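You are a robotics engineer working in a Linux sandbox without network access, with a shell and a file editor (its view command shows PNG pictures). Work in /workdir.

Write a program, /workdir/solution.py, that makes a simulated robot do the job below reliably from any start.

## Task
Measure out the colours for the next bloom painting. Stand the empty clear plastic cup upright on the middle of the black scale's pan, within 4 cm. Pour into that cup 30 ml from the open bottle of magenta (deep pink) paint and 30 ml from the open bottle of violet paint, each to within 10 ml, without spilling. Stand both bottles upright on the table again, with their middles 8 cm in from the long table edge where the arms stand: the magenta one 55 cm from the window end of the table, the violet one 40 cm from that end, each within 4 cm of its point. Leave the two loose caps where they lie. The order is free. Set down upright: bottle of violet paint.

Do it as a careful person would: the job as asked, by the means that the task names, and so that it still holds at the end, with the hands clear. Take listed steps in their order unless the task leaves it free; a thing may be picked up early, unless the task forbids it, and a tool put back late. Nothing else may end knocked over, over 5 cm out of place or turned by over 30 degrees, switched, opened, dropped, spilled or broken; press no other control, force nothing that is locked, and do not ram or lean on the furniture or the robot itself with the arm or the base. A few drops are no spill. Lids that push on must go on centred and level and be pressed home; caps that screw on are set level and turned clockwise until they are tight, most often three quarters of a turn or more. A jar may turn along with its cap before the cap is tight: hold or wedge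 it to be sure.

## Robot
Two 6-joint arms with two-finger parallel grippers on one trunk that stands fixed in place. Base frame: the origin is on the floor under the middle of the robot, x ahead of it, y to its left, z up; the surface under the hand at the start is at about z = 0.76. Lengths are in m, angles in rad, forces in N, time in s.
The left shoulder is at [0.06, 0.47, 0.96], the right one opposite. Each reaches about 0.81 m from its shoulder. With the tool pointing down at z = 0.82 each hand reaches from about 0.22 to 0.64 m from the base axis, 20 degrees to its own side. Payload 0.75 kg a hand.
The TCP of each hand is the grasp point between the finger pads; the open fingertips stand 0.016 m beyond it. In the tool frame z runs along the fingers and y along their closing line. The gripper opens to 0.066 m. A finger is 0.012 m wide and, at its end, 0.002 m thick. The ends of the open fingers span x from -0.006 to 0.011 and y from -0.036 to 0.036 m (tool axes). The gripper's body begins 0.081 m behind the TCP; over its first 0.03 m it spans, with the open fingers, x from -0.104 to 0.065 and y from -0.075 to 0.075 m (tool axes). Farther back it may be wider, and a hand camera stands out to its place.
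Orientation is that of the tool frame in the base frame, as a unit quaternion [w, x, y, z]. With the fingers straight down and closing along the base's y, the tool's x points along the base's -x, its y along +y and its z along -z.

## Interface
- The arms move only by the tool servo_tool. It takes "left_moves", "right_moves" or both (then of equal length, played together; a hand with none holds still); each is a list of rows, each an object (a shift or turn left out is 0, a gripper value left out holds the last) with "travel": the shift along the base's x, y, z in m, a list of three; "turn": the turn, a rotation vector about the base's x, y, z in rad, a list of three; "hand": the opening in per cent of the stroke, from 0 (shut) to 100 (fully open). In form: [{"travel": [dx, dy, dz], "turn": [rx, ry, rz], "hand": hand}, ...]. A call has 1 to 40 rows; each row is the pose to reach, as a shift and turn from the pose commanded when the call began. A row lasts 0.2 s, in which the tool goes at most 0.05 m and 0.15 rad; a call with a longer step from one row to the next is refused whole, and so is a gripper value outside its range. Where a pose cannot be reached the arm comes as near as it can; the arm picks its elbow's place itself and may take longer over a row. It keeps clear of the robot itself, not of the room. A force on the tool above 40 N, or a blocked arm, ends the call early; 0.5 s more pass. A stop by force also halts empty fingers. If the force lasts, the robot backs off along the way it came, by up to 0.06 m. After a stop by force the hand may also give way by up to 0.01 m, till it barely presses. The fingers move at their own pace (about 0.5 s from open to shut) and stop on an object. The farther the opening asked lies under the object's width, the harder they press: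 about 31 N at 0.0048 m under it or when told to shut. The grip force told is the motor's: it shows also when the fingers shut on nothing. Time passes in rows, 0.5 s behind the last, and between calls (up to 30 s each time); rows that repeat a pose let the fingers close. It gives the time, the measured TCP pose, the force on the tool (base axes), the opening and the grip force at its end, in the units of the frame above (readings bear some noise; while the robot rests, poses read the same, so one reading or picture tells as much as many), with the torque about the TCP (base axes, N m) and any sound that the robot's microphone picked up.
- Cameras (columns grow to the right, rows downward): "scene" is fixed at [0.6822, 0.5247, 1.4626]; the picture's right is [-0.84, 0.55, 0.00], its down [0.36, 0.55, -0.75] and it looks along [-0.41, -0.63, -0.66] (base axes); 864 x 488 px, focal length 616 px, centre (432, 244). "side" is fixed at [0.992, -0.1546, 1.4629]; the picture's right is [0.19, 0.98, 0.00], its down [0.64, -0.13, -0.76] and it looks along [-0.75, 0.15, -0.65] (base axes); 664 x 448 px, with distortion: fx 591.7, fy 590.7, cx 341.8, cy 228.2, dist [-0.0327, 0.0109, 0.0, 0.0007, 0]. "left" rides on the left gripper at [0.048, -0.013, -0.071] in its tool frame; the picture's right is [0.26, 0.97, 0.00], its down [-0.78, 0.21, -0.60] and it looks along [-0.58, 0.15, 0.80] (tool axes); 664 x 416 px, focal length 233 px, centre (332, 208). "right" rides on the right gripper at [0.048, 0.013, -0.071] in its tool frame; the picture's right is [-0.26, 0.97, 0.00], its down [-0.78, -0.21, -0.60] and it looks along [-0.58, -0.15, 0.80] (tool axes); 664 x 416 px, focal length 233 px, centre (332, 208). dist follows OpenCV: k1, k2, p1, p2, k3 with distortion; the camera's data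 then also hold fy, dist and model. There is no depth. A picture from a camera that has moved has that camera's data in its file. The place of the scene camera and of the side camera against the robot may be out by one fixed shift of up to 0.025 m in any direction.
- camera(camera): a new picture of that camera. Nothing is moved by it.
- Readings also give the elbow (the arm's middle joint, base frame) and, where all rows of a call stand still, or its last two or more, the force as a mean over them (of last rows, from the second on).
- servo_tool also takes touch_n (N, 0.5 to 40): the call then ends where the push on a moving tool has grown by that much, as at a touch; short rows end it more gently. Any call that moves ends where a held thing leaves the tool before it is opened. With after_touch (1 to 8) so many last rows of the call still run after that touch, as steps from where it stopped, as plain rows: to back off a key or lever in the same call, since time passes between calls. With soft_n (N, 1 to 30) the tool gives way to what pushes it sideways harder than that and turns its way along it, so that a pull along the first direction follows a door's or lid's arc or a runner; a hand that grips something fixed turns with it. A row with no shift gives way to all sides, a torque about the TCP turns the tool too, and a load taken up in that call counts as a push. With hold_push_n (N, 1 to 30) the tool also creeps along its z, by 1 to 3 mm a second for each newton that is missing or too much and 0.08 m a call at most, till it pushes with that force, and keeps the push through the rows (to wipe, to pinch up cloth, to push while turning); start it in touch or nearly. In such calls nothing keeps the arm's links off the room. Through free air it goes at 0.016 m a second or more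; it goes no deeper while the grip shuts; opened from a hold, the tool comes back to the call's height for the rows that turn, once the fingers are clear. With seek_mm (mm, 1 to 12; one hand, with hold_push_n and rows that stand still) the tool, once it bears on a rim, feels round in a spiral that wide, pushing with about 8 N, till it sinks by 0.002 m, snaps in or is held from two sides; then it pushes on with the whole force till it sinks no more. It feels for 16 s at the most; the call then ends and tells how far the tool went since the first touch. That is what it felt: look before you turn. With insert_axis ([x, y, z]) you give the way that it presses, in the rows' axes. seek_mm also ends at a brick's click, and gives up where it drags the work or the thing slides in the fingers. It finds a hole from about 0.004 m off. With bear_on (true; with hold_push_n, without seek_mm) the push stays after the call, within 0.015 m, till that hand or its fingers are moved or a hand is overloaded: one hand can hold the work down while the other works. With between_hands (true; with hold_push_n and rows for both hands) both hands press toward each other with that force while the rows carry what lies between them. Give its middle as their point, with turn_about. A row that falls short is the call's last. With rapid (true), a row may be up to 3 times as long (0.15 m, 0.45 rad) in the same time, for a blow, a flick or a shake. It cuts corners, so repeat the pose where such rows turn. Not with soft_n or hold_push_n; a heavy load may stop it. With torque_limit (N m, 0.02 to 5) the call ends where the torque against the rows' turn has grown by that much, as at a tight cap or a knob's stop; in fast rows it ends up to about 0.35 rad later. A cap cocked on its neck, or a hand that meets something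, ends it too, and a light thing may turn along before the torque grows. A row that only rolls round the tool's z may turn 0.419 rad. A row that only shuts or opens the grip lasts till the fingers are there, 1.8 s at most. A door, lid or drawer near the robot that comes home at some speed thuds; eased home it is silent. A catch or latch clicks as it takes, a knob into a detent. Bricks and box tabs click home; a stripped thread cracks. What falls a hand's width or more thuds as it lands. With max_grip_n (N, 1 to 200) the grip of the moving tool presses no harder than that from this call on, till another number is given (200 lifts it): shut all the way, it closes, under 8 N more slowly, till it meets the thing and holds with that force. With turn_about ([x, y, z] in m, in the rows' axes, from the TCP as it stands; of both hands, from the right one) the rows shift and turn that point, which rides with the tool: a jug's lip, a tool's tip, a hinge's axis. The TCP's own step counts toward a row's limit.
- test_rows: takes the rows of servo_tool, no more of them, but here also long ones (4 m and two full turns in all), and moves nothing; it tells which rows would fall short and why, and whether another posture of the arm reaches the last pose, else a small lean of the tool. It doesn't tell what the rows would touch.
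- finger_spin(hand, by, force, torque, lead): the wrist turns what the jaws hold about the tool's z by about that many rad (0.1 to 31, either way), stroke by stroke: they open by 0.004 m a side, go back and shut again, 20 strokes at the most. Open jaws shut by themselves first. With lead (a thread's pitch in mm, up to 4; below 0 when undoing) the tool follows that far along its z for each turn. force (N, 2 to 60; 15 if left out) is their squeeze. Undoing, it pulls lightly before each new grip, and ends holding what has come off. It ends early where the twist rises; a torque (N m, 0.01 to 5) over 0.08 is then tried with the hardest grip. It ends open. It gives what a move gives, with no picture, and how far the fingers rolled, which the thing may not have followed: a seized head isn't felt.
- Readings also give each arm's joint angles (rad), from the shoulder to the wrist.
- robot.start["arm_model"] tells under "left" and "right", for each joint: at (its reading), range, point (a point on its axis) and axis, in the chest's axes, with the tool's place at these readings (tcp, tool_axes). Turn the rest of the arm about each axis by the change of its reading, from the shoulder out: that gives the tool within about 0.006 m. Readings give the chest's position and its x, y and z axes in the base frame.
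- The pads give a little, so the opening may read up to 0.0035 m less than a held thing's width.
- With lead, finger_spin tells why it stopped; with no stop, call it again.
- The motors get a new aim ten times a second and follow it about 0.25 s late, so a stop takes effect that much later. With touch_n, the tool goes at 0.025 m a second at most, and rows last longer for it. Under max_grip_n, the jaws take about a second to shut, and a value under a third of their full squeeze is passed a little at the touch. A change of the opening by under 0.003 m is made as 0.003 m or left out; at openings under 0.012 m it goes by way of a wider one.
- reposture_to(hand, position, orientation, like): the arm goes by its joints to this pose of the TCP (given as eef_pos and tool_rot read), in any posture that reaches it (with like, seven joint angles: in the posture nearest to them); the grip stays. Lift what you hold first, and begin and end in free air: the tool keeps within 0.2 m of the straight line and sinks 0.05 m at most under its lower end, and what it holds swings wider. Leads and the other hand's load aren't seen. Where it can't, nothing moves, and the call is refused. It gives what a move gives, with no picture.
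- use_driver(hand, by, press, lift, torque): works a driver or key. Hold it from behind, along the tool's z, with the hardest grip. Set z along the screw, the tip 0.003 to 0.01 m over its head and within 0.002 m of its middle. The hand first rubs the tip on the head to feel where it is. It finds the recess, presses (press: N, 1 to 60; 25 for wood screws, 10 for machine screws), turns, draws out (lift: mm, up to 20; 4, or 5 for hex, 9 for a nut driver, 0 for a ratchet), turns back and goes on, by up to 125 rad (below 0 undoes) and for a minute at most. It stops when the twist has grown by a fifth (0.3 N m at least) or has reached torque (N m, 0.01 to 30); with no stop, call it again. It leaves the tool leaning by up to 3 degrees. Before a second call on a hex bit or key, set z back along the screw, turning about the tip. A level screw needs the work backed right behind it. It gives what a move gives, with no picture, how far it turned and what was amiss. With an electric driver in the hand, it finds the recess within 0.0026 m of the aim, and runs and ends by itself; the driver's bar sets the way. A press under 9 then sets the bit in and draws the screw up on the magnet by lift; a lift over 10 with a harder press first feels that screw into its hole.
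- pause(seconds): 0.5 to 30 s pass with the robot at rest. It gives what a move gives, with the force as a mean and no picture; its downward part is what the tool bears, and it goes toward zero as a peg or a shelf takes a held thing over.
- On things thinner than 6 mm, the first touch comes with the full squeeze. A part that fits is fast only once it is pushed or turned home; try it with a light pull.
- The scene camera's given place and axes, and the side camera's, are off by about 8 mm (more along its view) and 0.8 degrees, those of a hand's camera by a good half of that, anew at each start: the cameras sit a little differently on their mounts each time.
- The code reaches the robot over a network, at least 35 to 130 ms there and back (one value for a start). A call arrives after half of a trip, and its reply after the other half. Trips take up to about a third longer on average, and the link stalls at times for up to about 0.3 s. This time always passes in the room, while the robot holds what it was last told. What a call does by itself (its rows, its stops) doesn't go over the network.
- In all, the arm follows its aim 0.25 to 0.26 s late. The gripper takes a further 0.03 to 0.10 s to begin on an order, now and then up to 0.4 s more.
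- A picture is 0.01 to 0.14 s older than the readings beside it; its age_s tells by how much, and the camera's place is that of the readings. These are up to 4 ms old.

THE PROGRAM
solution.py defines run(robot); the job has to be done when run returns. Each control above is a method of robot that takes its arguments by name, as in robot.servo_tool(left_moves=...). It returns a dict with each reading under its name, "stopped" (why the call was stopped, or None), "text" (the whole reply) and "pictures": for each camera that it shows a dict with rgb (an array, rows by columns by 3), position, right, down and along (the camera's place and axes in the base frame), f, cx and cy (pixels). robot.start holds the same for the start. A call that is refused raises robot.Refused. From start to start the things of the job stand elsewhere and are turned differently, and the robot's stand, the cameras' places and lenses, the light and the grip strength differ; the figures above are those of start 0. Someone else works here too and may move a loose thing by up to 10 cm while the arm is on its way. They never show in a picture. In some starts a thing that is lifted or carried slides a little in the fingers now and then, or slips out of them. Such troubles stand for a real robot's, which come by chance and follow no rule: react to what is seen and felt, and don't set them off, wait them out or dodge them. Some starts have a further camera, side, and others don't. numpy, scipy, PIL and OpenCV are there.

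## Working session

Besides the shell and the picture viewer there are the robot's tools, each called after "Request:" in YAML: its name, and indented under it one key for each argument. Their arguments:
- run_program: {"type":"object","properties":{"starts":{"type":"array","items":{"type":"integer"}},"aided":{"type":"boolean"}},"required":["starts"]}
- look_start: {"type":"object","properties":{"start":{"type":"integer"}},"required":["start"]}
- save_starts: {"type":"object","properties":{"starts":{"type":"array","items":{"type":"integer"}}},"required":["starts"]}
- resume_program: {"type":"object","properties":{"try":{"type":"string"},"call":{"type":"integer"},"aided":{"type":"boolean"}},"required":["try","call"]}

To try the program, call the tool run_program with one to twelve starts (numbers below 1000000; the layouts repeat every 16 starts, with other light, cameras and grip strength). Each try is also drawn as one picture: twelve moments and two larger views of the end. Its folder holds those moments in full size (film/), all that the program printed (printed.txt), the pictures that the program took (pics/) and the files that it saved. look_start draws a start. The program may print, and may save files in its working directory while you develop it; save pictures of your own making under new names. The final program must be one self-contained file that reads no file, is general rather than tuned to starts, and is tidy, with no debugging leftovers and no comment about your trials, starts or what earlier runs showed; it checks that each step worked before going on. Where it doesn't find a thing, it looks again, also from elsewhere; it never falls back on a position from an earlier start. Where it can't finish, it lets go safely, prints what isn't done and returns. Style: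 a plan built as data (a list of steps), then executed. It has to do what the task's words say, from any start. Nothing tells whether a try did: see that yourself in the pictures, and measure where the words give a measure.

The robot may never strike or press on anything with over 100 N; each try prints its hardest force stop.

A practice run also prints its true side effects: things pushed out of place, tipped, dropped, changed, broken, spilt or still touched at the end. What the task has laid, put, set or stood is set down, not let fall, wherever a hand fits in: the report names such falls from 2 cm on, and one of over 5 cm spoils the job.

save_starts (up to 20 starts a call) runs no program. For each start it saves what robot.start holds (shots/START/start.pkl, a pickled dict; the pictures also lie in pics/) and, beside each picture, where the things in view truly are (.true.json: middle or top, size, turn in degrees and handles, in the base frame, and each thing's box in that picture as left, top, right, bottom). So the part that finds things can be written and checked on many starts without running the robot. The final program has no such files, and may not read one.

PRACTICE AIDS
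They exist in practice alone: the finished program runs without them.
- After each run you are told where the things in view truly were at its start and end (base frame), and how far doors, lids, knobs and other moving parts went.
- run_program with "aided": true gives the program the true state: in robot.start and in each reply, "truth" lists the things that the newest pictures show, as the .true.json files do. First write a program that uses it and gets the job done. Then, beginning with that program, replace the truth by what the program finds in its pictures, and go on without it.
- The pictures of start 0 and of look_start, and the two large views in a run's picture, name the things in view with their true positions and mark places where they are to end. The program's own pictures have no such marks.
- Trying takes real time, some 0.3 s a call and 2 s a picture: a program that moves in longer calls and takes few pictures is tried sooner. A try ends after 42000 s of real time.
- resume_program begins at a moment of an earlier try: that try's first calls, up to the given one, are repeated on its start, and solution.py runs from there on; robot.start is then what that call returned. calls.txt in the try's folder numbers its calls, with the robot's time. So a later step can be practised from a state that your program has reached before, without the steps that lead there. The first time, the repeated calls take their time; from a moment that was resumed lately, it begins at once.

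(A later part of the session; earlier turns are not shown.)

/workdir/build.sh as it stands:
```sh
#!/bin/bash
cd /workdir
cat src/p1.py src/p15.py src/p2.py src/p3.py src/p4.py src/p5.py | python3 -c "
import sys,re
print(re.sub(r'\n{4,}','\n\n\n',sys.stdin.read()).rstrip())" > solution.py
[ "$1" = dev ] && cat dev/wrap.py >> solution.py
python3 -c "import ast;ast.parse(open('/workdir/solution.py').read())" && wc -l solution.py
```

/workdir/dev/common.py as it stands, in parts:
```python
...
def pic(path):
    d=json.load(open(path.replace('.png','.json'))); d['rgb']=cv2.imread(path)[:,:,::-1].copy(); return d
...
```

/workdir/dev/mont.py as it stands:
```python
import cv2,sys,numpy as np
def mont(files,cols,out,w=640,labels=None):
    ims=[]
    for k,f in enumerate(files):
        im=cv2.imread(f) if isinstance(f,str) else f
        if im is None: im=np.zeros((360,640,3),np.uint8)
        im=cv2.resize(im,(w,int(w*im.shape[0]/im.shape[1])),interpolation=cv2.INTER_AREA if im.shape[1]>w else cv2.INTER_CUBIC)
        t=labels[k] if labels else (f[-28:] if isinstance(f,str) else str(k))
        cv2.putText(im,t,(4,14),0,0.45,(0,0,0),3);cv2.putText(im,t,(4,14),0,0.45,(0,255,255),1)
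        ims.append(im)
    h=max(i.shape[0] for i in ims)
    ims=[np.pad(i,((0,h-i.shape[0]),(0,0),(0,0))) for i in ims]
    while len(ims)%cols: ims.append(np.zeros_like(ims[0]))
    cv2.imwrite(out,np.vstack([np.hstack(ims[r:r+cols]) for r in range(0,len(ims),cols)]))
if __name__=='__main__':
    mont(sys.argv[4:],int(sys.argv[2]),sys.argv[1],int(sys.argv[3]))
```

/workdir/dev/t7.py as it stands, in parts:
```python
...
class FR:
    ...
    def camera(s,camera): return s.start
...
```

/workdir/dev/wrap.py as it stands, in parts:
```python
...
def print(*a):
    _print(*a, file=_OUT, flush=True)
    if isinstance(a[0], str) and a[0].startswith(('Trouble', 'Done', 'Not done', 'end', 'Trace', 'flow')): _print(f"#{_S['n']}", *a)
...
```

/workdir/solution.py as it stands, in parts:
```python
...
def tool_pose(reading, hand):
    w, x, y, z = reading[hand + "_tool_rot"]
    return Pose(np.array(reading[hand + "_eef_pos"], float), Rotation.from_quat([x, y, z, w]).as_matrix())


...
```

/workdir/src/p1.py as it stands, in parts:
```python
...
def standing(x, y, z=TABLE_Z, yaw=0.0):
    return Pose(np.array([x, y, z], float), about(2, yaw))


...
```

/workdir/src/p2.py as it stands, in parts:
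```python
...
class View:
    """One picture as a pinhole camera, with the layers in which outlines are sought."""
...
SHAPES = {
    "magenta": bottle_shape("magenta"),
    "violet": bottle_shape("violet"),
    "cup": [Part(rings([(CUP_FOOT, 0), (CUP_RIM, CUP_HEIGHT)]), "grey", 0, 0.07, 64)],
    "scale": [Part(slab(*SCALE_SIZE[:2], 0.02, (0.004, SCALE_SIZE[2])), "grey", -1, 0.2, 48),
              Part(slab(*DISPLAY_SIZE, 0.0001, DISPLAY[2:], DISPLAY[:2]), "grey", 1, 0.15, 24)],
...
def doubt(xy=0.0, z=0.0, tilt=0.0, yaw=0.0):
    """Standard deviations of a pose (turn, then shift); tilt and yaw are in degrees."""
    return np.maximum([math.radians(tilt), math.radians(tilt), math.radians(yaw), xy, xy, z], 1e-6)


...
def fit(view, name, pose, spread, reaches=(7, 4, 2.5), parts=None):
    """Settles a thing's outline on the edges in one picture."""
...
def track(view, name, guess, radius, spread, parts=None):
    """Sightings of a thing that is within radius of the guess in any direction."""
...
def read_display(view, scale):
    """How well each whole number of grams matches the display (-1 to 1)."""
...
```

View /workdir/dev/m1.png

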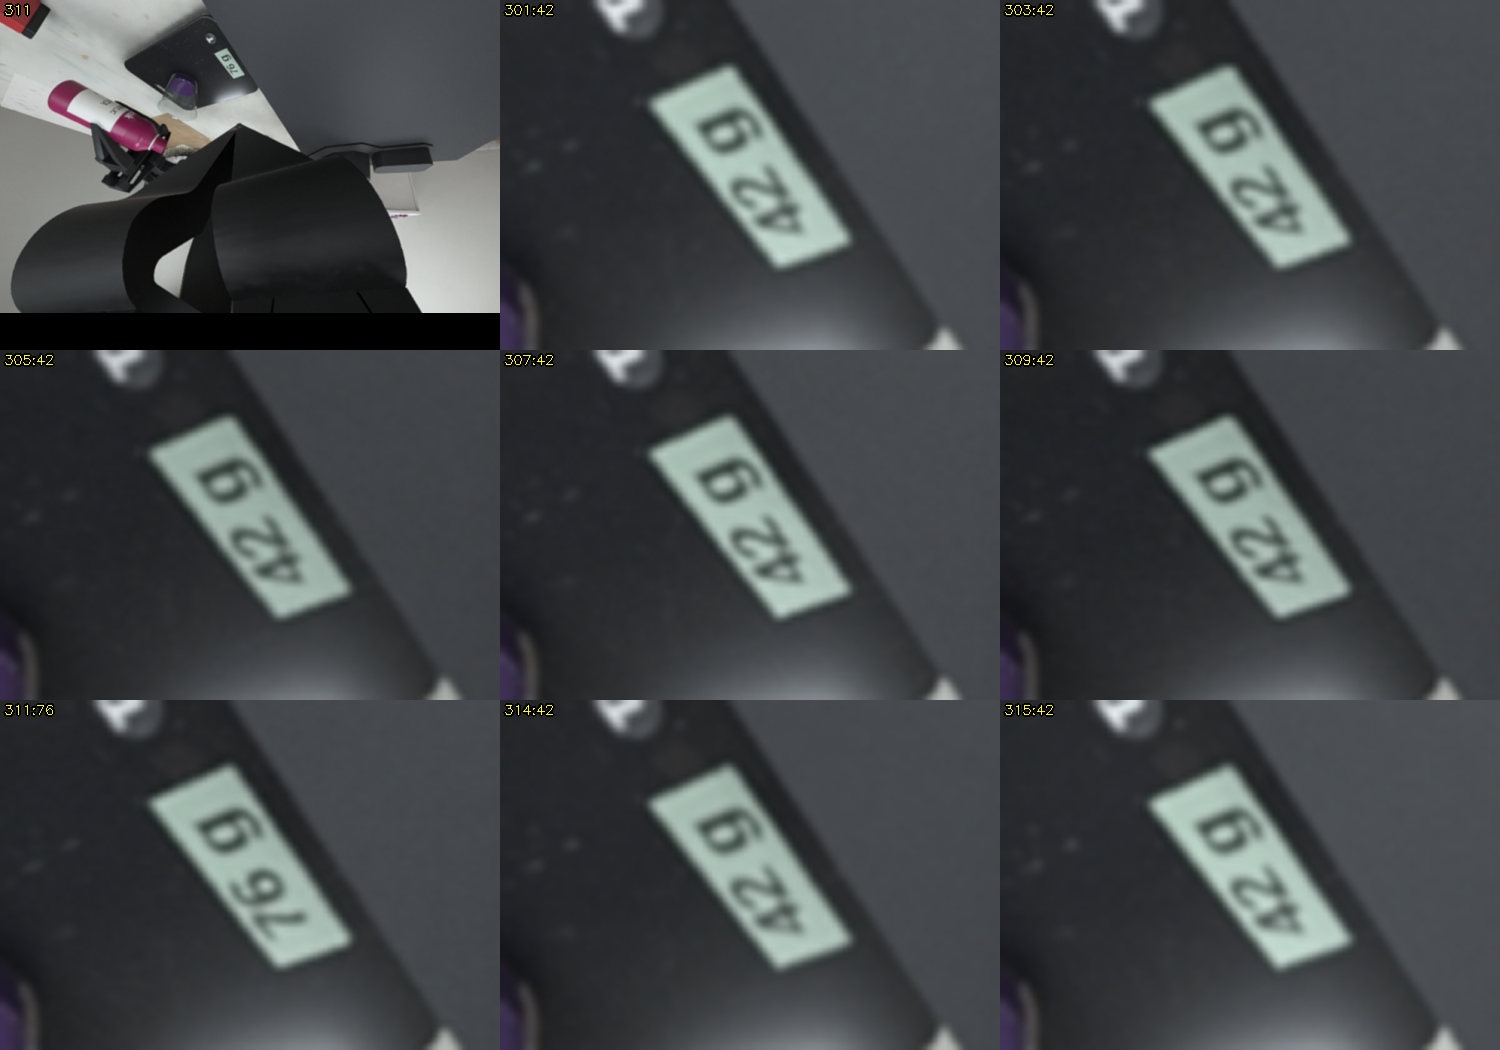

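```bash
cd /workdir; export OMP_NUM_THREADS=1 OPENBLAS_NUM_THREADS=1
python3 - <<'E'
exec(open('/workdir/dev/common.py').read())
D='/workdir/runs/027_start212/pics/'
f=lambda n:glob.glob(D+f'{n:03d}_*.png')[0]
ims=[cv2.resize(cv2.imread(f(n))[40:290,30:380],None,fx=2,fy=2,interpolation=cv2.INTER_CUBIC) for n in (301,309,311,314)]
mont(ims+[f(294),f(295)],2,'/workdir/dev/m1.png',700,['301','309','311','314','294','295'])
E
```

```text
(no output)
```

View /workdir/dev/m1.png

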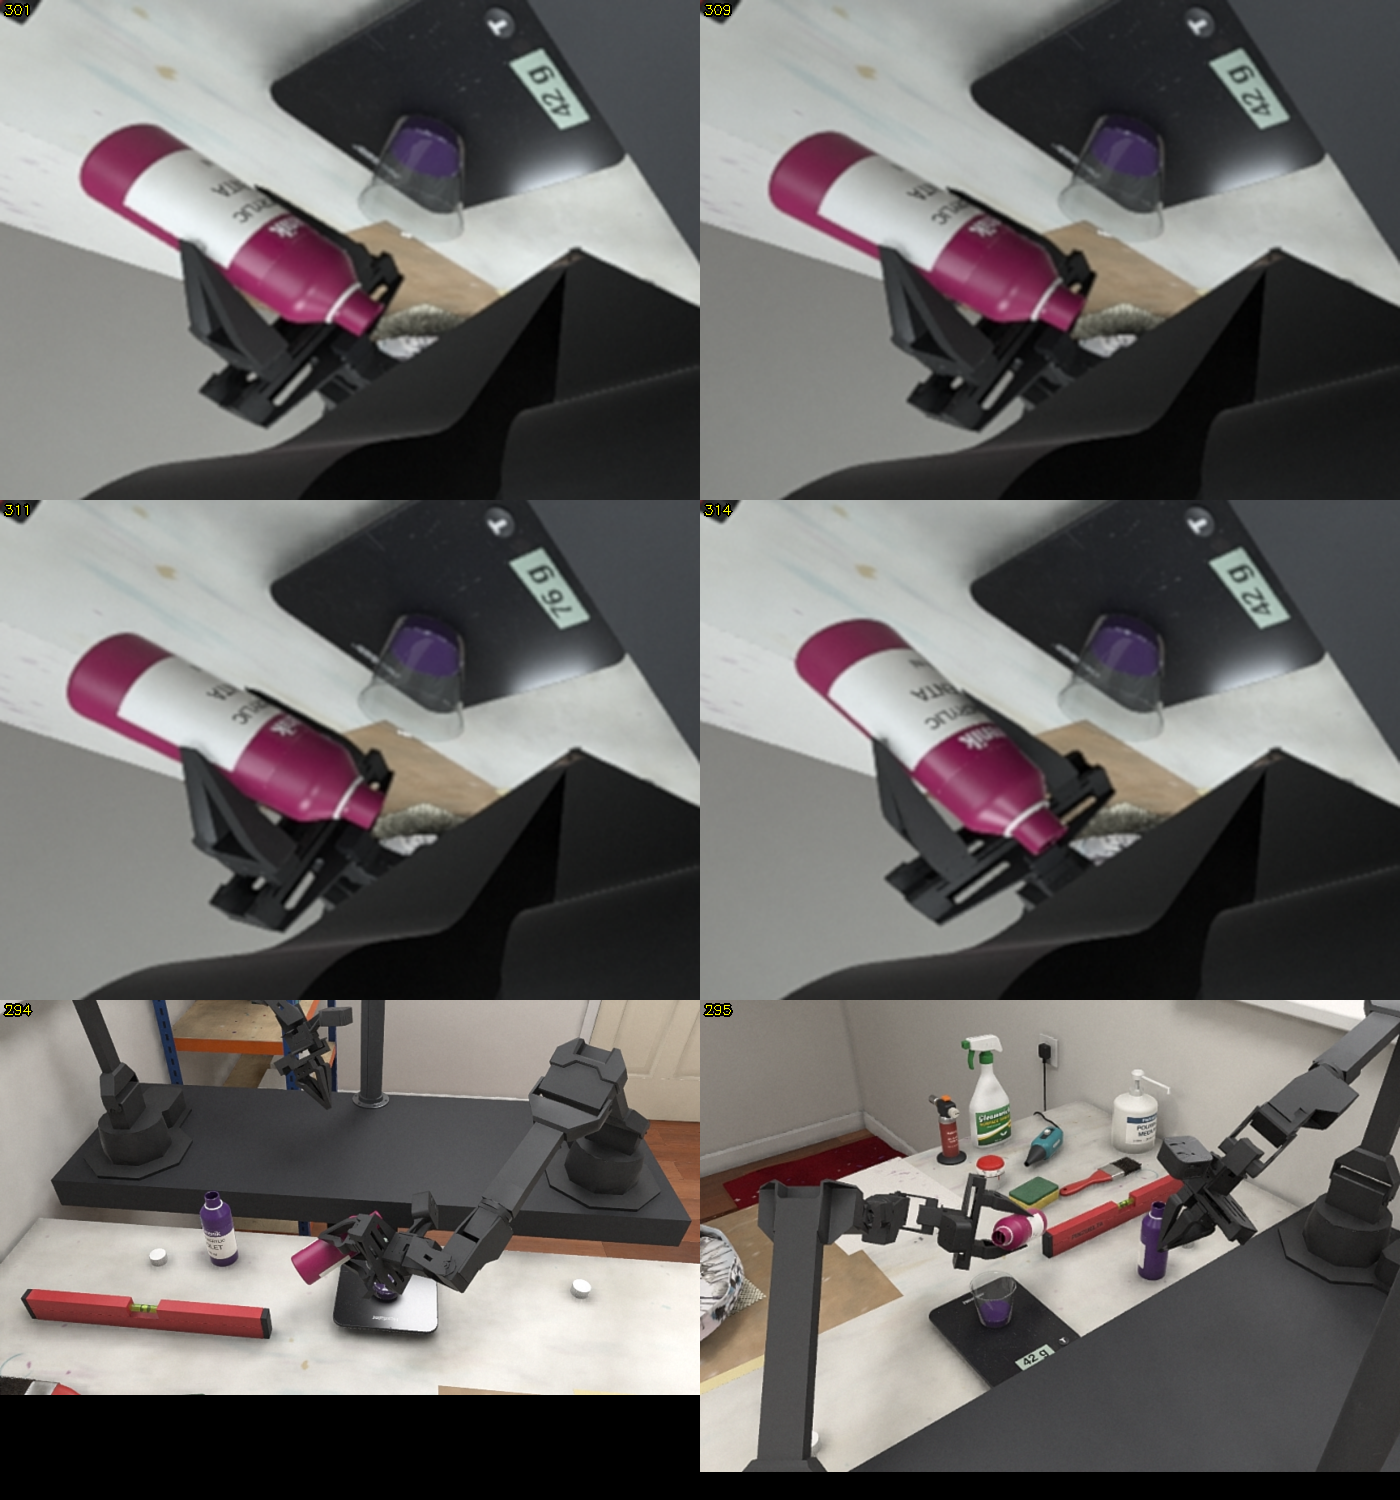

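```bash
cd /workdir; export OMP_NUM_THREADS=1 OPENBLAS_NUM_THREADS=1
cat > dev/t34.py <<'E'
# OCR every still-camera sequence of a run that has no log
exec(open('/workdir/dev/common.py').read())
D=glob.glob('/workdir/runs/%03d_start%s'%(int(sys.argv[1].split(':')[0]),sys.argv[1].split(':')[1]))[0]+'/pics/'
S=standing(float(sys.argv[2]),float(sys.argv[3]))
fs=sorted((int(os.path.basename(f).split('_')[0]),f.split('_')[-1][:-4],f) for f in glob.glob(D+'*.png'))
runs=[]; 
for x in fs:
    if runs and runs[-1][-1][1]==x[1] and x[0]-runs[-1][-1][0]<=3: runs[-1].append(x)
    else: runs.append([x])
fr=doubt(0.03,0.015,3,10)
for r in runs:
    if len(r)<14: continue
    v=View(r[3][1],pic(r[3][2])); best=0
    for s in track(v,'scale',S,0.045,fr):
        p=fit(v,'scale',s.pose,fr).pose
        for q in (p,fit(v,'scale',p,doubt(.02,.02,3,3),parts=SHAPES['scale'][1:]).pose):
            m=read_display(v,q)
            if m.max()>best: best,sc=m.max(),q
    if best<.8: print(r[0][:2],'unread'); continue
    out=[]; last=r[0][0]
    for n,c,f in r:
        m=read_display(View(c,pic(f)),sc); out.append({0:'',1:'',2:'/',3:f' ||{n}: '}[n-last]+str(m.argmax())+('?' if m.max()<.88 else '')); last=n
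    print(r[0][:2],r[-1][0],' '.join(out))
E
python3 dev/t34.py 27:212 0.315 0.07
```

```text
(91, 'left') 220 7 7 7 7 7 7 /7 /7 /7 /7  ||107: 7 /7 /7 /7 /7 /7  ||120: 7 /7 /7 /7 /7 /7  ||133: 7 /8 9 9 10 10 11 11 12 12 12 13 14 14 14 15 15 15 16 16 16 17 17 17 18 18 18 19 19 19 19 20 20 20 20 /23 23 24 24 24 25 25 /25 26 26 26 27 27 28 28 28 28 29 29 29 30 30 30 30 31 31 31 31 /34 35 35 35 36 36 36 37 37 37 37 38 38 38 39 39 39 39 40 40 41
(296, 'right') 356 42 42 42 42 42 42 /42 /42 /42 /42 /76  ||314: 42 42 /42 42 /42 /42 /42 /42 /42 /42 /78  ||335: 42 /42 42 42 /42 /42 /42 /42 /42 /76  ||354: 42 42 42
(429, 'left') 488 42 42 42 42 /42 /42 /42 /42 /78  ||445: 42 42 42 42 /42 /42 /42 /42 /42 /42  ||463: 78  ||466: 42 42 42 42 /42 /42 /42 /42 /42 /42 /78  ||486: 42 42 42
(560, 'left') 613 42 42 42 42 42 42 /42 /42 /42 /42 /77  ||578: 42 42 42 42 /42 /42 /42 /77  ||592: 42 42 42 42 /42 /42 /42  ||604: 42 /42 /72  ||611: 42 42 42
(680, 'left') 733 42 42 42 42 42 42 /42 /42 /42 /42 /77  ||698: 42 42 42 42 /42 /42 /42 /42 /42 /73  ||716: 42 42 42 42 /42 /42 /42 /42 /42 /42 /77
(805, 'left') 1021 43 42 42 42 42 42 /44 43 42 /46 43 43 42 /46 43 43 42 /47 45 43 43 42 /43 43 42 /47 47 47 47 47 44 43 42 /47 47 44 43 42 /47 47 47 47 47 47 46 44 /47 45 43 43 42 /47 47 47 47 47 46 44 43 /42 /47 47 47 47 47 47 49 51 51 47 /45 46 47 47 47 47 47 45 /45 43 43 42 /47 47 47 47 47 44 43 42 /46 47 47 47 47 47 46 44 /43 42 /51 47 45 43 43 41 /46 46 47 47 48 48 48 49 49 49 50 50 50 50 51 51 51 52 52 52 52 53 53 53 54 54 54 54 55 55 55 55 /58 58 58 58 59 59 60 60 60 61 61 61 62 62 62 63 63 63 63 64 64 64 64  ||988: 67 67 68 68 68 69 69 69 70 70 70 71 71 71 71 72 72 72 73 73 73 74 74 74 74 75 75 75 76  ||1019: 77 77 77
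```

```bash
cd /workdir
./build.sh; cat >> solution.py <<'E'


def run(robot):
    S = standing(0.315, 0.07); fr = doubt(0.03, 0.015, 3, 10); best = 0
    rep = robot.camera(camera="right"); v = View("right", rep["pictures"]["right"])
    print([t for t in rep.get("truth", []) if t["name"] in ("mixing cup", "paint scale")])
    for s in track(v, "scale", S, 0.045, fr):
        p = fit(v, "scale", s.pose, fr).pose
        for q in (p, fit(v, "scale", p, doubt(.02, .02, 3, 3), parts=SHAPES["scale"][1:]).pose):
            m = read_display(v, q)
            if m.max() > best: best, sc = m.max(), q
    cups = set()
    def read():
        rep = robot.camera(camera="right")
        cups.update(str((t["centre"], t.get("tilt"), t.get("yaw"))) for t in rep.get("truth", []) if t["name"] == "mixing cup")
        return str(read_display(View("right", rep["pictures"]["right"]), sc).argmax())
    t0 = robot.pause(seconds=0.5)["time_s"]
    print("rest", " ".join(read() for _ in range(220)))
    r = robot.pause(seconds=0.5); print(r["time_s"] - t0)
    z = tool_pose(r, "left").R[:, 2]
    for k in range(8):
        robot.servo_tool(left_moves=[{"turn": (z * 0.03 * (-1) ** k).tolist()}])
        print("step", " ".join(read() for _ in range(8)))
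    print(cups)
E
```

```text
1547 solution.py
```

Request:
resume_program:
  try: "027_start212"
  call: 281
  aided: true

```text
start 212: the program ran to its end; ended at 212 s after 295 calls; force stops 0; side effects: magenta bottle tipped; magenta bottle is still touched; picture: runs/028_start212/film.png
truly, at the start (base frame, m): mixing cup middle [0.438, 0.212, 0.796], turned 96.0 degrees; paint scale pan top [0.333, 0.07, 0.778], turned -90.0 degrees; bottle of magenta paint middle [0.352, 0.333, 0.834], turned -67.0 degrees; front of the table top [0.34, -0.17, 0.76], turned -90.0 degrees; bottle of violet paint middle [0.367, -0.23, 0.834], turned 59.0 degrees; paint scale middle [0.315, 0.07, 0.769], turned -90.0 degrees; paint scale tare button middle [0.229, 0.015, 0.779], slid to -0.0 (shut 0.0, open 0.002); spirit level middle [0.44, -0.31, 0.786], turned -90.0 degrees; lid middle [0.3, 0.4, 0.769], turned -90.0 degrees; lid middle [0.3, -0.35, 0.769], turned -90.0 degrees; sponge middle [0.61, -0.21, 0.776]
truly, at the end (base frame, m): mixing cup middle [0.341, 0.068, 0.814], turned 76.0 degrees; paint scale pan top [0.333, 0.07, 0.778], turned -90.0 degrees; bottle of magenta paint middle [0.373, -0.006, 0.912], turned -136.0 degrees; front of the table top [0.34, -0.17, 0.76], turned -90.0 degrees; bottle of violet paint middle [0.28, -0.233, 0.834], turned 65.0 degrees; paint scale middle [0.315, 0.07, 0.769], turned -90.0 degrees; paint scale tare button middle [0.229, 0.015, 0.779], slid to -0.0 (shut 0.0, open 0.002); spirit level middle [0.44, -0.31, 0.786], turned -90.0 degrees; sponge middle [0.61, -0.21, 0.776]; lid middle [0.3, -0.35, 0.769], turned -90.0 degrees; dial middle [0.73, -0.18, 0.808], turned to 0.0 degrees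 (shut 0.0, open 355.0); timer middle [0.73, -0.18, 0.777], turned -90.0 degrees; lid middle [0.3, 0.4, 0.769], turned -90.0 degrees
truly, parts that move: paint scale tare button slides from 0 (shut) to 2 (open) mm: -0 at the start, -0 to -0 on the way, -0 at the end; paint tray turns from 0 (shut) to 360 (open) degrees: 0 at the start, 0 to 0 on the way, 0 at the end; medium pump slides from 0 (shut) to 13 (open) mm: -0 at the start, -0 to -0 on the way, -0 at the end; dial turns from 0 (shut) to 355 (open) degrees: 0 at the start, 0 to 0 on the way, 0 at the end; blower switch slides from 0 (shut) to 14 (open) mm: 0 at the start, 0 to 0 on the way, 0 at the end; gas knob of the torch turns from 0 (shut) to 90 (open) degrees: 0 at the start, 0 to 0 on the way, 0 at the end
[{'name': 'mixing cup', 'centre': [0.341, 0.068, 0.814], 'size': [0.073, 0.071, 0.071], 'yaw': 76.0, 'tilt': 0, 'foot_top_z': [0.778, 0.849]}, {'name': 'paint scale', 'centre': [0.315, 0.07, 0.769], 'size': [0.17, 0.22, 0.018], 'yaw': -90.0, 'tilt': 0, 'foot_top_z': [0.76, 0.778]}]
rest 42 42 42 42 42 42 42 42 42 42 42 42 42 42 42 42 42 42 42 42 42 42 42 42 42 42 42 42 42 42 42 42 42 42 42 42 42 42 42 42 42 42 42 42 42 42 42 42 42 42 42 42 42 42 42 42 42 42 42 42 42 42 42 42 42 42 42 42 42 42 42 42 42 42 42 42 42 42 42 42 42 42 42 42 42 42 42 42 42 42 42 42 42 42 42 42 42 42 42 42 42 42 42 42 42 42 42 42 42 42 42 42 42 42 42 42 42 42 42 42 42 42 42 42 42 42 42 42 42 42 42 42 42 42 42 42 42 42 42 42 42 42 42 42 42 42 42 42 42 42 42 42 42 42 42 42 42 42 42 42 42 42 42 42 42 42 42 42 42 42 42 42 42 42 42 42 42 42 42 42 42 42 42 42 42 42 42 42 42 42 42 42 42 42 42 42 42 42 42 42 42 42 42 42 42 42 42 42 42 42 42 42 42 42 42 42 42 42 42 42
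19.80000000000001
step 42 42 42 42 42 42 42 42
step 42 42 42 42 42 42 42 42
step 42 42 42 42 42 42 42 42
step 42 42 42 42 42 42 42 42
step 42 42 42 42 42 42 42 42
step 42 42 42 42 42 42 42 42
step 42 42 42 42 42 42 42 42
step 42 42 42 42 42 42 42 42
{'([0.341, 0.068, 0.814], 0, 76.0)'}
```

```bash
cd /workdir; ./build.sh; cat >> solution.py <<'E'


def run(robot):
    views = [View("right", robot.camera(camera="right")["pictures"]["right"]) for _ in range(25)]
    S = standing(0.315, 0.07); fr = doubt(0.03, 0.015, 3, 10); best = 0; v = views[-1]
    for s in track(v, "scale", S, 0.045, fr):
        p = fit(v, "scale", s.pose, fr).pose
        for q in (p, fit(v, "scale", p, doubt(.02, .02, 3, 3), parts=SHAPES["scale"][1:]).pose):
            m = read_display(v, q)
            if m.max() > best: best, sc = m.max(), q
    print("first", [int(read_display(v, sc).argmax()) for v in views])
    def read():
        return int(read_display(View("right", robot.camera(camera="right")["pictures"]["right"]), sc).argmax())
    z = tool_pose(robot.start, "left").R[:, 2]
    for rep in range(2):
        robot.servo_tool(left_moves=[{"turn": (-z * 0.39).tolist()}]); robot.pause(seconds=2)
        out = []
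        for k in range(13):
            robot.servo_tool(left_moves=[{"turn": (z * 0.03).tolist()}])
            g = read(); out.append(g if g == 42 else [g] + [read() for _ in range(20)])
        print(out)
E
```

```text
1547 solution.py
```

Request:
resume_program:
  try: "027_start212"
  call: 290

```text
start 212: the program ran to its end; ended at 222 s after 161 calls; force stops 0; side effects: magenta bottle tipped; magenta bottle is still touched; picture: runs/029_start212/film.png
truly, at the start (base frame, m): mixing cup middle [0.438, 0.212, 0.796], turned 96.0 degrees; paint scale pan top [0.333, 0.07, 0.778], turned -90.0 degrees; bottle of magenta paint middle [0.352, 0.333, 0.834], turned -67.0 degrees; front of the table top [0.34, -0.17, 0.76], turned -90.0 degrees; bottle of violet paint middle [0.367, -0.23, 0.834], turned 59.0 degrees; paint scale middle [0.315, 0.07, 0.769], turned -90.0 degrees; paint scale tare button middle [0.229, 0.015, 0.779], slid to -0.0 (shut 0.0, open 0.002); spirit level middle [0.44, -0.31, 0.786], turned -90.0 degrees; lid middle [0.3, 0.4, 0.769], turned -90.0 degrees; lid middle [0.3, -0.35, 0.769], turned -90.0 degrees; sponge middle [0.61, -0.21, 0.776]
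truly, at the end (base frame, m): mixing cup middle [0.341, 0.068, 0.814], turned 76.0 degrees; paint scale pan top [0.333, 0.07, 0.778], turned -90.0 degrees; bottle of magenta paint middle [0.373, -0.006, 0.915], turned -142.0 degrees; front of the table top [0.34, -0.17, 0.76], turned -90.0 degrees; bottle of violet paint middle [0.28, -0.233, 0.834], turned 65.0 degrees; paint scale middle [0.315, 0.07, 0.769], turned -90.0 degrees; paint scale tare button middle [0.229, 0.015, 0.779], slid to -0.0 (shut 0.0, open 0.002); spirit level middle [0.44, -0.31, 0.786], turned -90.0 degrees; sponge middle [0.61, -0.21, 0.776]; lid middle [0.3, -0.35, 0.769], turned -90.0 degrees; dial middle [0.73, -0.18, 0.808], turned to 0.0 degrees (shut 0.0, open 355.0); timer middle [0.73, -0.18, 0.777], turned -90.0 degrees; lid middle [0.3, 0.4, 0.769], turned -90.0 degrees
truly, parts that move: paint scale tare button slides from 0 (shut) to 2 (open) mm: -0 at the start, -0 to -0 on the way, -0 at the end; dial turns from 0 (shut) to 355 (open) degrees: 0 at the start, 0 to 0 on the way, 0 at the end
first [76, 77, 77, 78, 78, 78, 78, 73, 59, 49, 45, 44, 43, 42, 45, 50, 51, 48, 45, 43, 43, 42, 42, 42, 42]
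[42, 42, 42, [74, 77, 78, 78, 67, 53, 47, 44, 58, 67, 57, 50, 46, 44, 43, 42, 42, 42, 42, 42, 42], 42, 42, 42, 42, 42, [68, 73, 76, 77, 77, 78, 78, 78, 78, 59, 49, 45, 44, 43, 42, 47, 50, 50, 46, 44, 43], 42, 42, 42]
[42, 42, 42, [74, 76, 77, 78, 78, 73, 56, 48, 45, 43, 43, 61, 70, 47, 44, 43, 42, 42, 42, 42, 42], 42, 42, 42, 42, 42, [76, 77, 78, 78, 78, 78, 74, 62, 52, 46, 44, 43, 42, 42, 42, 42, 42, 42, 42, 42, 42], 42, 42, 42]
```

```bash
cd /workdir && ls && cat build.sh && wc -l src/* && cat src/p1*.py | head -200
```

```text
build.sh
dev
pics
runs
shots
solution.py
src
start0
#!/bin/bash
cd /workdir
cat src/p1.py src/p15.py src/p2.py src/p3.py src/p4.py src/p5.py | python3 -c "
import sys,re
print(re.sub(r'\n{4,}','\n\n\n',sys.stdin.read()).rstrip())" > solution.py
[ "$1" = dev ] && cat dev/wrap.py >> solution.py
python3 -c "import ast;ast.parse(open('/workdir/solution.py').read())" && wc -l solution.py
   96 src/p1.py
   94 src/p15.py
  388 src/p2.py
  232 src/p3.py
  234 src/p4.py
  505 src/p5.py
 1549 total
"""Stand the cup on the scale, weigh two paints into it and put the bottles in their places."""
import contextlib
import math
from collections import namedtuple
from functools import lru_cache

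import cv2
import numpy as np
from numpy.lib.stride_tricks import sliding_window_view
from scipy.ndimage import gaussian_filter1d
from scipy.spatial.transform import Rotation

# ------------------------------------------------------------------ the job

PAINTS = ("violet", "magenta")
LOOSE = (*PAINTS, "cup")
DOSE, SHORTFALL = 35, 5                              # grams in 30 ml of paint, and by how many a dose may fall short
FROM_EDGE, FROM_END = 0.08, {"magenta": 0.55, "violet": 0.40}
PLACE_TOLERANCE = 0.022                              # a thing farther than this from its place is set down anew
TABLE_Z = 0.76
SCALE_SIZE = (0.22, 0.17, 0.018)
PAN = np.array([0.018, 0.0, SCALE_SIZE[2]])          # in the scale's frame: x runs away from the display
DISPLAY = np.array([-0.086, 0.0, SCALE_SIZE[2]])
DISPLAY_SIZE = (0.025, 0.061)
CUP_HEIGHT, CUP_RIM, CUP_FOOT = 0.071, 0.036, 0.025
BOTTLE_HEIGHT, BOTTLE_RADIUS, LABEL_TOP = 0.148, 0.0255, 0.076
UP = np.array([0.0, 0.0, 1.0])


class Trouble(Exception):
    """A step cannot be finished."""


# ----------------------------------------------------------------- geometry

Pose = namedtuple("Pose", "p R")


def turn(vector):
    return Rotation.from_rotvec(vector).as_matrix()


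def turn_vector(R):
    return Rotation.from_matrix(R).as_rotvec()


def about(axis, angles):
    """Rotation matrices about the x (0), y (1) or z (2) axis."""
    i, j = (axis + 1) % 3, (axis + 2) % 3
    R = np.zeros(np.shape(angles) + (3, 3))
    R[..., axis, axis] = 1
    R[..., i, i] = R[..., j, j] = np.cos(angles)
    R[..., j, i] = np.sin(angles)
    R[..., i, j] = -R[..., j, i]
    return R


def unit(v):
    return v / np.maximum(np.linalg.norm(v, axis=-1, keepdims=True), 1e-9)


def standing(x, y, z=TABLE_Z, yaw=0.0):
    return Pose(np.array([x, y, z], float), about(2, yaw))


def placed(pose, points):
    return pose.p + np.asarray(points) @ pose.R.T


def chain(a, b):
    return Pose(a.p + (a.R @ b.p[..., None])[..., 0], a.R @ b.R)


def inverse(a):
    return Pose(-a.R.T @ a.p, a.R.T)


def shifted(pose, shift):
    return Pose(pose.p + shift, pose.R)


def swivelled(grasp, angle):
    """A pose in the tool's frame, turned about the line along which the fingers close."""
    return chain(Pose(np.zeros(3), about(1, angle)), grasp)


def apart(a, b):
    """The level distance between two poses."""
    return np.linalg.norm((a.p - b.p)[:2])


def tool_pose(reading, hand):
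    w, x, y, z = reading[hand + "_tool_rot"]
    return Pose(np.array(reading[hand + "_eef_pos"], float), Rotation.from_quat([x, y, z, w]).as_matrix())




# -------------------------------------------------------- the robot's build

SIDE = {"left": -1, "right": 1}
UPPER_ARM, FOREARM, HAND = math.hypot(0.3, 0.06), 0.3, 0.2
UPPER_ARM_SLANT = math.atan2(0.3, 0.06)
WRIST_TO_TOOL = np.array([[0, 0, 1.0], [0, 1, 0], [-1, 0, 0]])
JOINT_LOW = np.array([-3.05, -1.815, 0.035, -3.05, -1.83, -3.05])
JOINT_HIGH = np.array([3.05, 1.222, 3.107, 3.05, 2.0, 3.05])
FULL_OPENING = 0.066
PLATFORM_TOP, PLATFORM_FRONT = 0.833, 0.18           # the plate that the arms are bolted to
ROBOT_POSTS = np.array([[0.06, 0.47, 0.075, 1], [0.06, -0.47, 0.075, 1], [0, 0, 0.03, 2]])      # x, y, radius, top

# In the tool frame; y is counted from the finger's pad. Spheres are x, y, z and radius.
FINGER_HULL = np.array([[0.010, -0.001, 0.018], [-0.003, -0.001, 0.018], [0.010, 0.002, 0.018], [0.017, 0.034, -0.028],
                        [0.019, 0.036, -0.040], [0.012, 0.045, -0.066], [-0.02, 0.045, -0.075], [-0.03, -0.002, -0.06]])
FINGER_SPHERES = np.array([[0.003, 0.004, 0.008, 0.009], [0, 0.008, -0.012, 0.013], [0, 0.017, -0.035, 0.02],
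                           [0, 0.018, -0.062, 0.024]])
BODY_SPHERES = np.array([[0, 0.052, -0.096, 0.025], [0, -0.052, -0.096, 0.025], [0, 0, -0.1, 0.035],
                         [0.047, 0, -0.085, 0.02], [-0.078, 0, -0.1, 0.032], [-0.045, 0, -0.125, 0.028],
                         [0, 0, -0.145, 0.038], [0, 0, -0.2, 0.042]])


def shoulder(hand):
    return np.array([0.06, -0.47 * SIDE[hand], 0.96])


def skeleton(hand, joints):
    """The elbow, the wrist and the tool's pose for one or many sets of joint angles."""
    q, side = np.moveaxis(joints, -1, 0), SIDE[hand]
    heading = about(2, side * q[0])
    forearm = heading @ about(1, q[1] + q[2] - math.pi / 2)
    elbow = shoulder(hand) + UPPER_ARM * (heading @ about(1, q[1] - UPPER_ARM_SLANT))[..., 0]
    wrist = elbow + FOREARM * forearm[..., 0]
    R = forearm @ about(0, side * q[3]) @ about(1, q[4]) @ about(0, side * q[5]) @ WRIST_TO_TOOL
    return elbow, wrist, Pose(wrist + HAND * R[..., 2], R)


def forward(hand, joints):
    return skeleton(hand, joints)[2]


def backward(hand, pose, bend):
    """Joint angles for one or many tool poses, with the wrist bent to the side of bend's sign; NaN out of reach."""
    side, bend = SIDE[hand], np.sign(bend)
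    x, y, z = np.moveaxis(pose.p - HAND * pose.R[..., 2] - shoulder(hand), -1, 0)
    heading, out = np.arctan2(y, x), np.hypot(x, y)
    span = np.hypot(out, z)
    with np.errstate(invalid="ignore"):
        upper = np.arctan2(z, out) + np.arccos((UPPER_ARM ** 2 + span ** 2 - FOREARM ** 2) / (2 * UPPER_ARM * span))
    lower = np.arctan2(z - UPPER_ARM * np.sin(upper), out - UPPER_ARM * np.cos(upper))
    M = about(1, lower) @ about(2, -heading) @ pose.R @ WRIST_TO_TOOL.T
    lift = UPPER_ARM_SLANT - upper
    return np.stack([side * heading, lift, math.pi / 2 - lower - lift,
                     side * np.arctan2(bend * M[..., 1, 0], -bend * M[..., 2, 0]),
                     bend * np.arccos(np.clip(M[..., 0, 0], -1, 1)),
                     side * np.arctan2(bend * M[..., 0, 1], bend * M[..., 0, 2])], axis=-1)


def both_fingers(points, opening):
    """A finger's points or spheres, for either finger at this opening."""
    pair = [points.copy(), points.copy()]
    for finger, side in zip(pair, (-1, 1)):
        finger[:, 1] = side * (points[:, 1] + opening / 2)
    return pair


def moved_spheres(pose, spheres):
    centres = pose.p[..., None, :] + spheres[:, :3] @ np.swapaxes(pose.R, -1, -2)
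    return np.concatenate([centres, np.broadcast_to(spheres[:, 3:], centres.shape[:-1] + (1,))], axis=-1)


def link_spheres(start, end, radii):
    share = np.linspace(0, 1, len(radii), endpoint=False)[:, None]
    centres = start[..., None, :] + share * (end - start)[..., None, :]
    return np.concatenate([centres, np.broadcast_to(np.array(radii)[:, None], centres.shape[:-1] + (1,))], axis=-1)


def arm_spheres(hand, joints, opening):
    """Spheres that wrap the forearm and the hand, the fingers first."""
    elbow, wrist, tool = skeleton(hand, joints)
    on_hand = np.vstack(both_fingers(FINGER_SPHERES, opening) + [BODY_SPHERES])
    forearm = link_spheres(elbow, wrist, [0.055, 0.04, 0.035, 0.04, 0.04, 0.038])
    return np.concatenate([moved_spheres(tool, on_hand), forearm], axis=-2)


def whole_arm_spheres(hand, joints, opening):
    upper = link_spheres(shoulder(hand), skeleton(hand, joints)[0], [0.07, 0.04, 0.035, 0.035, 0.035, 0.04])
    return np.vstack([arm_spheres(hand, joints, opening), upper])


def joints_of(reading, hand):
    return np.delete(np.array(reading[hand + "_joint angles"], float), 2)
```

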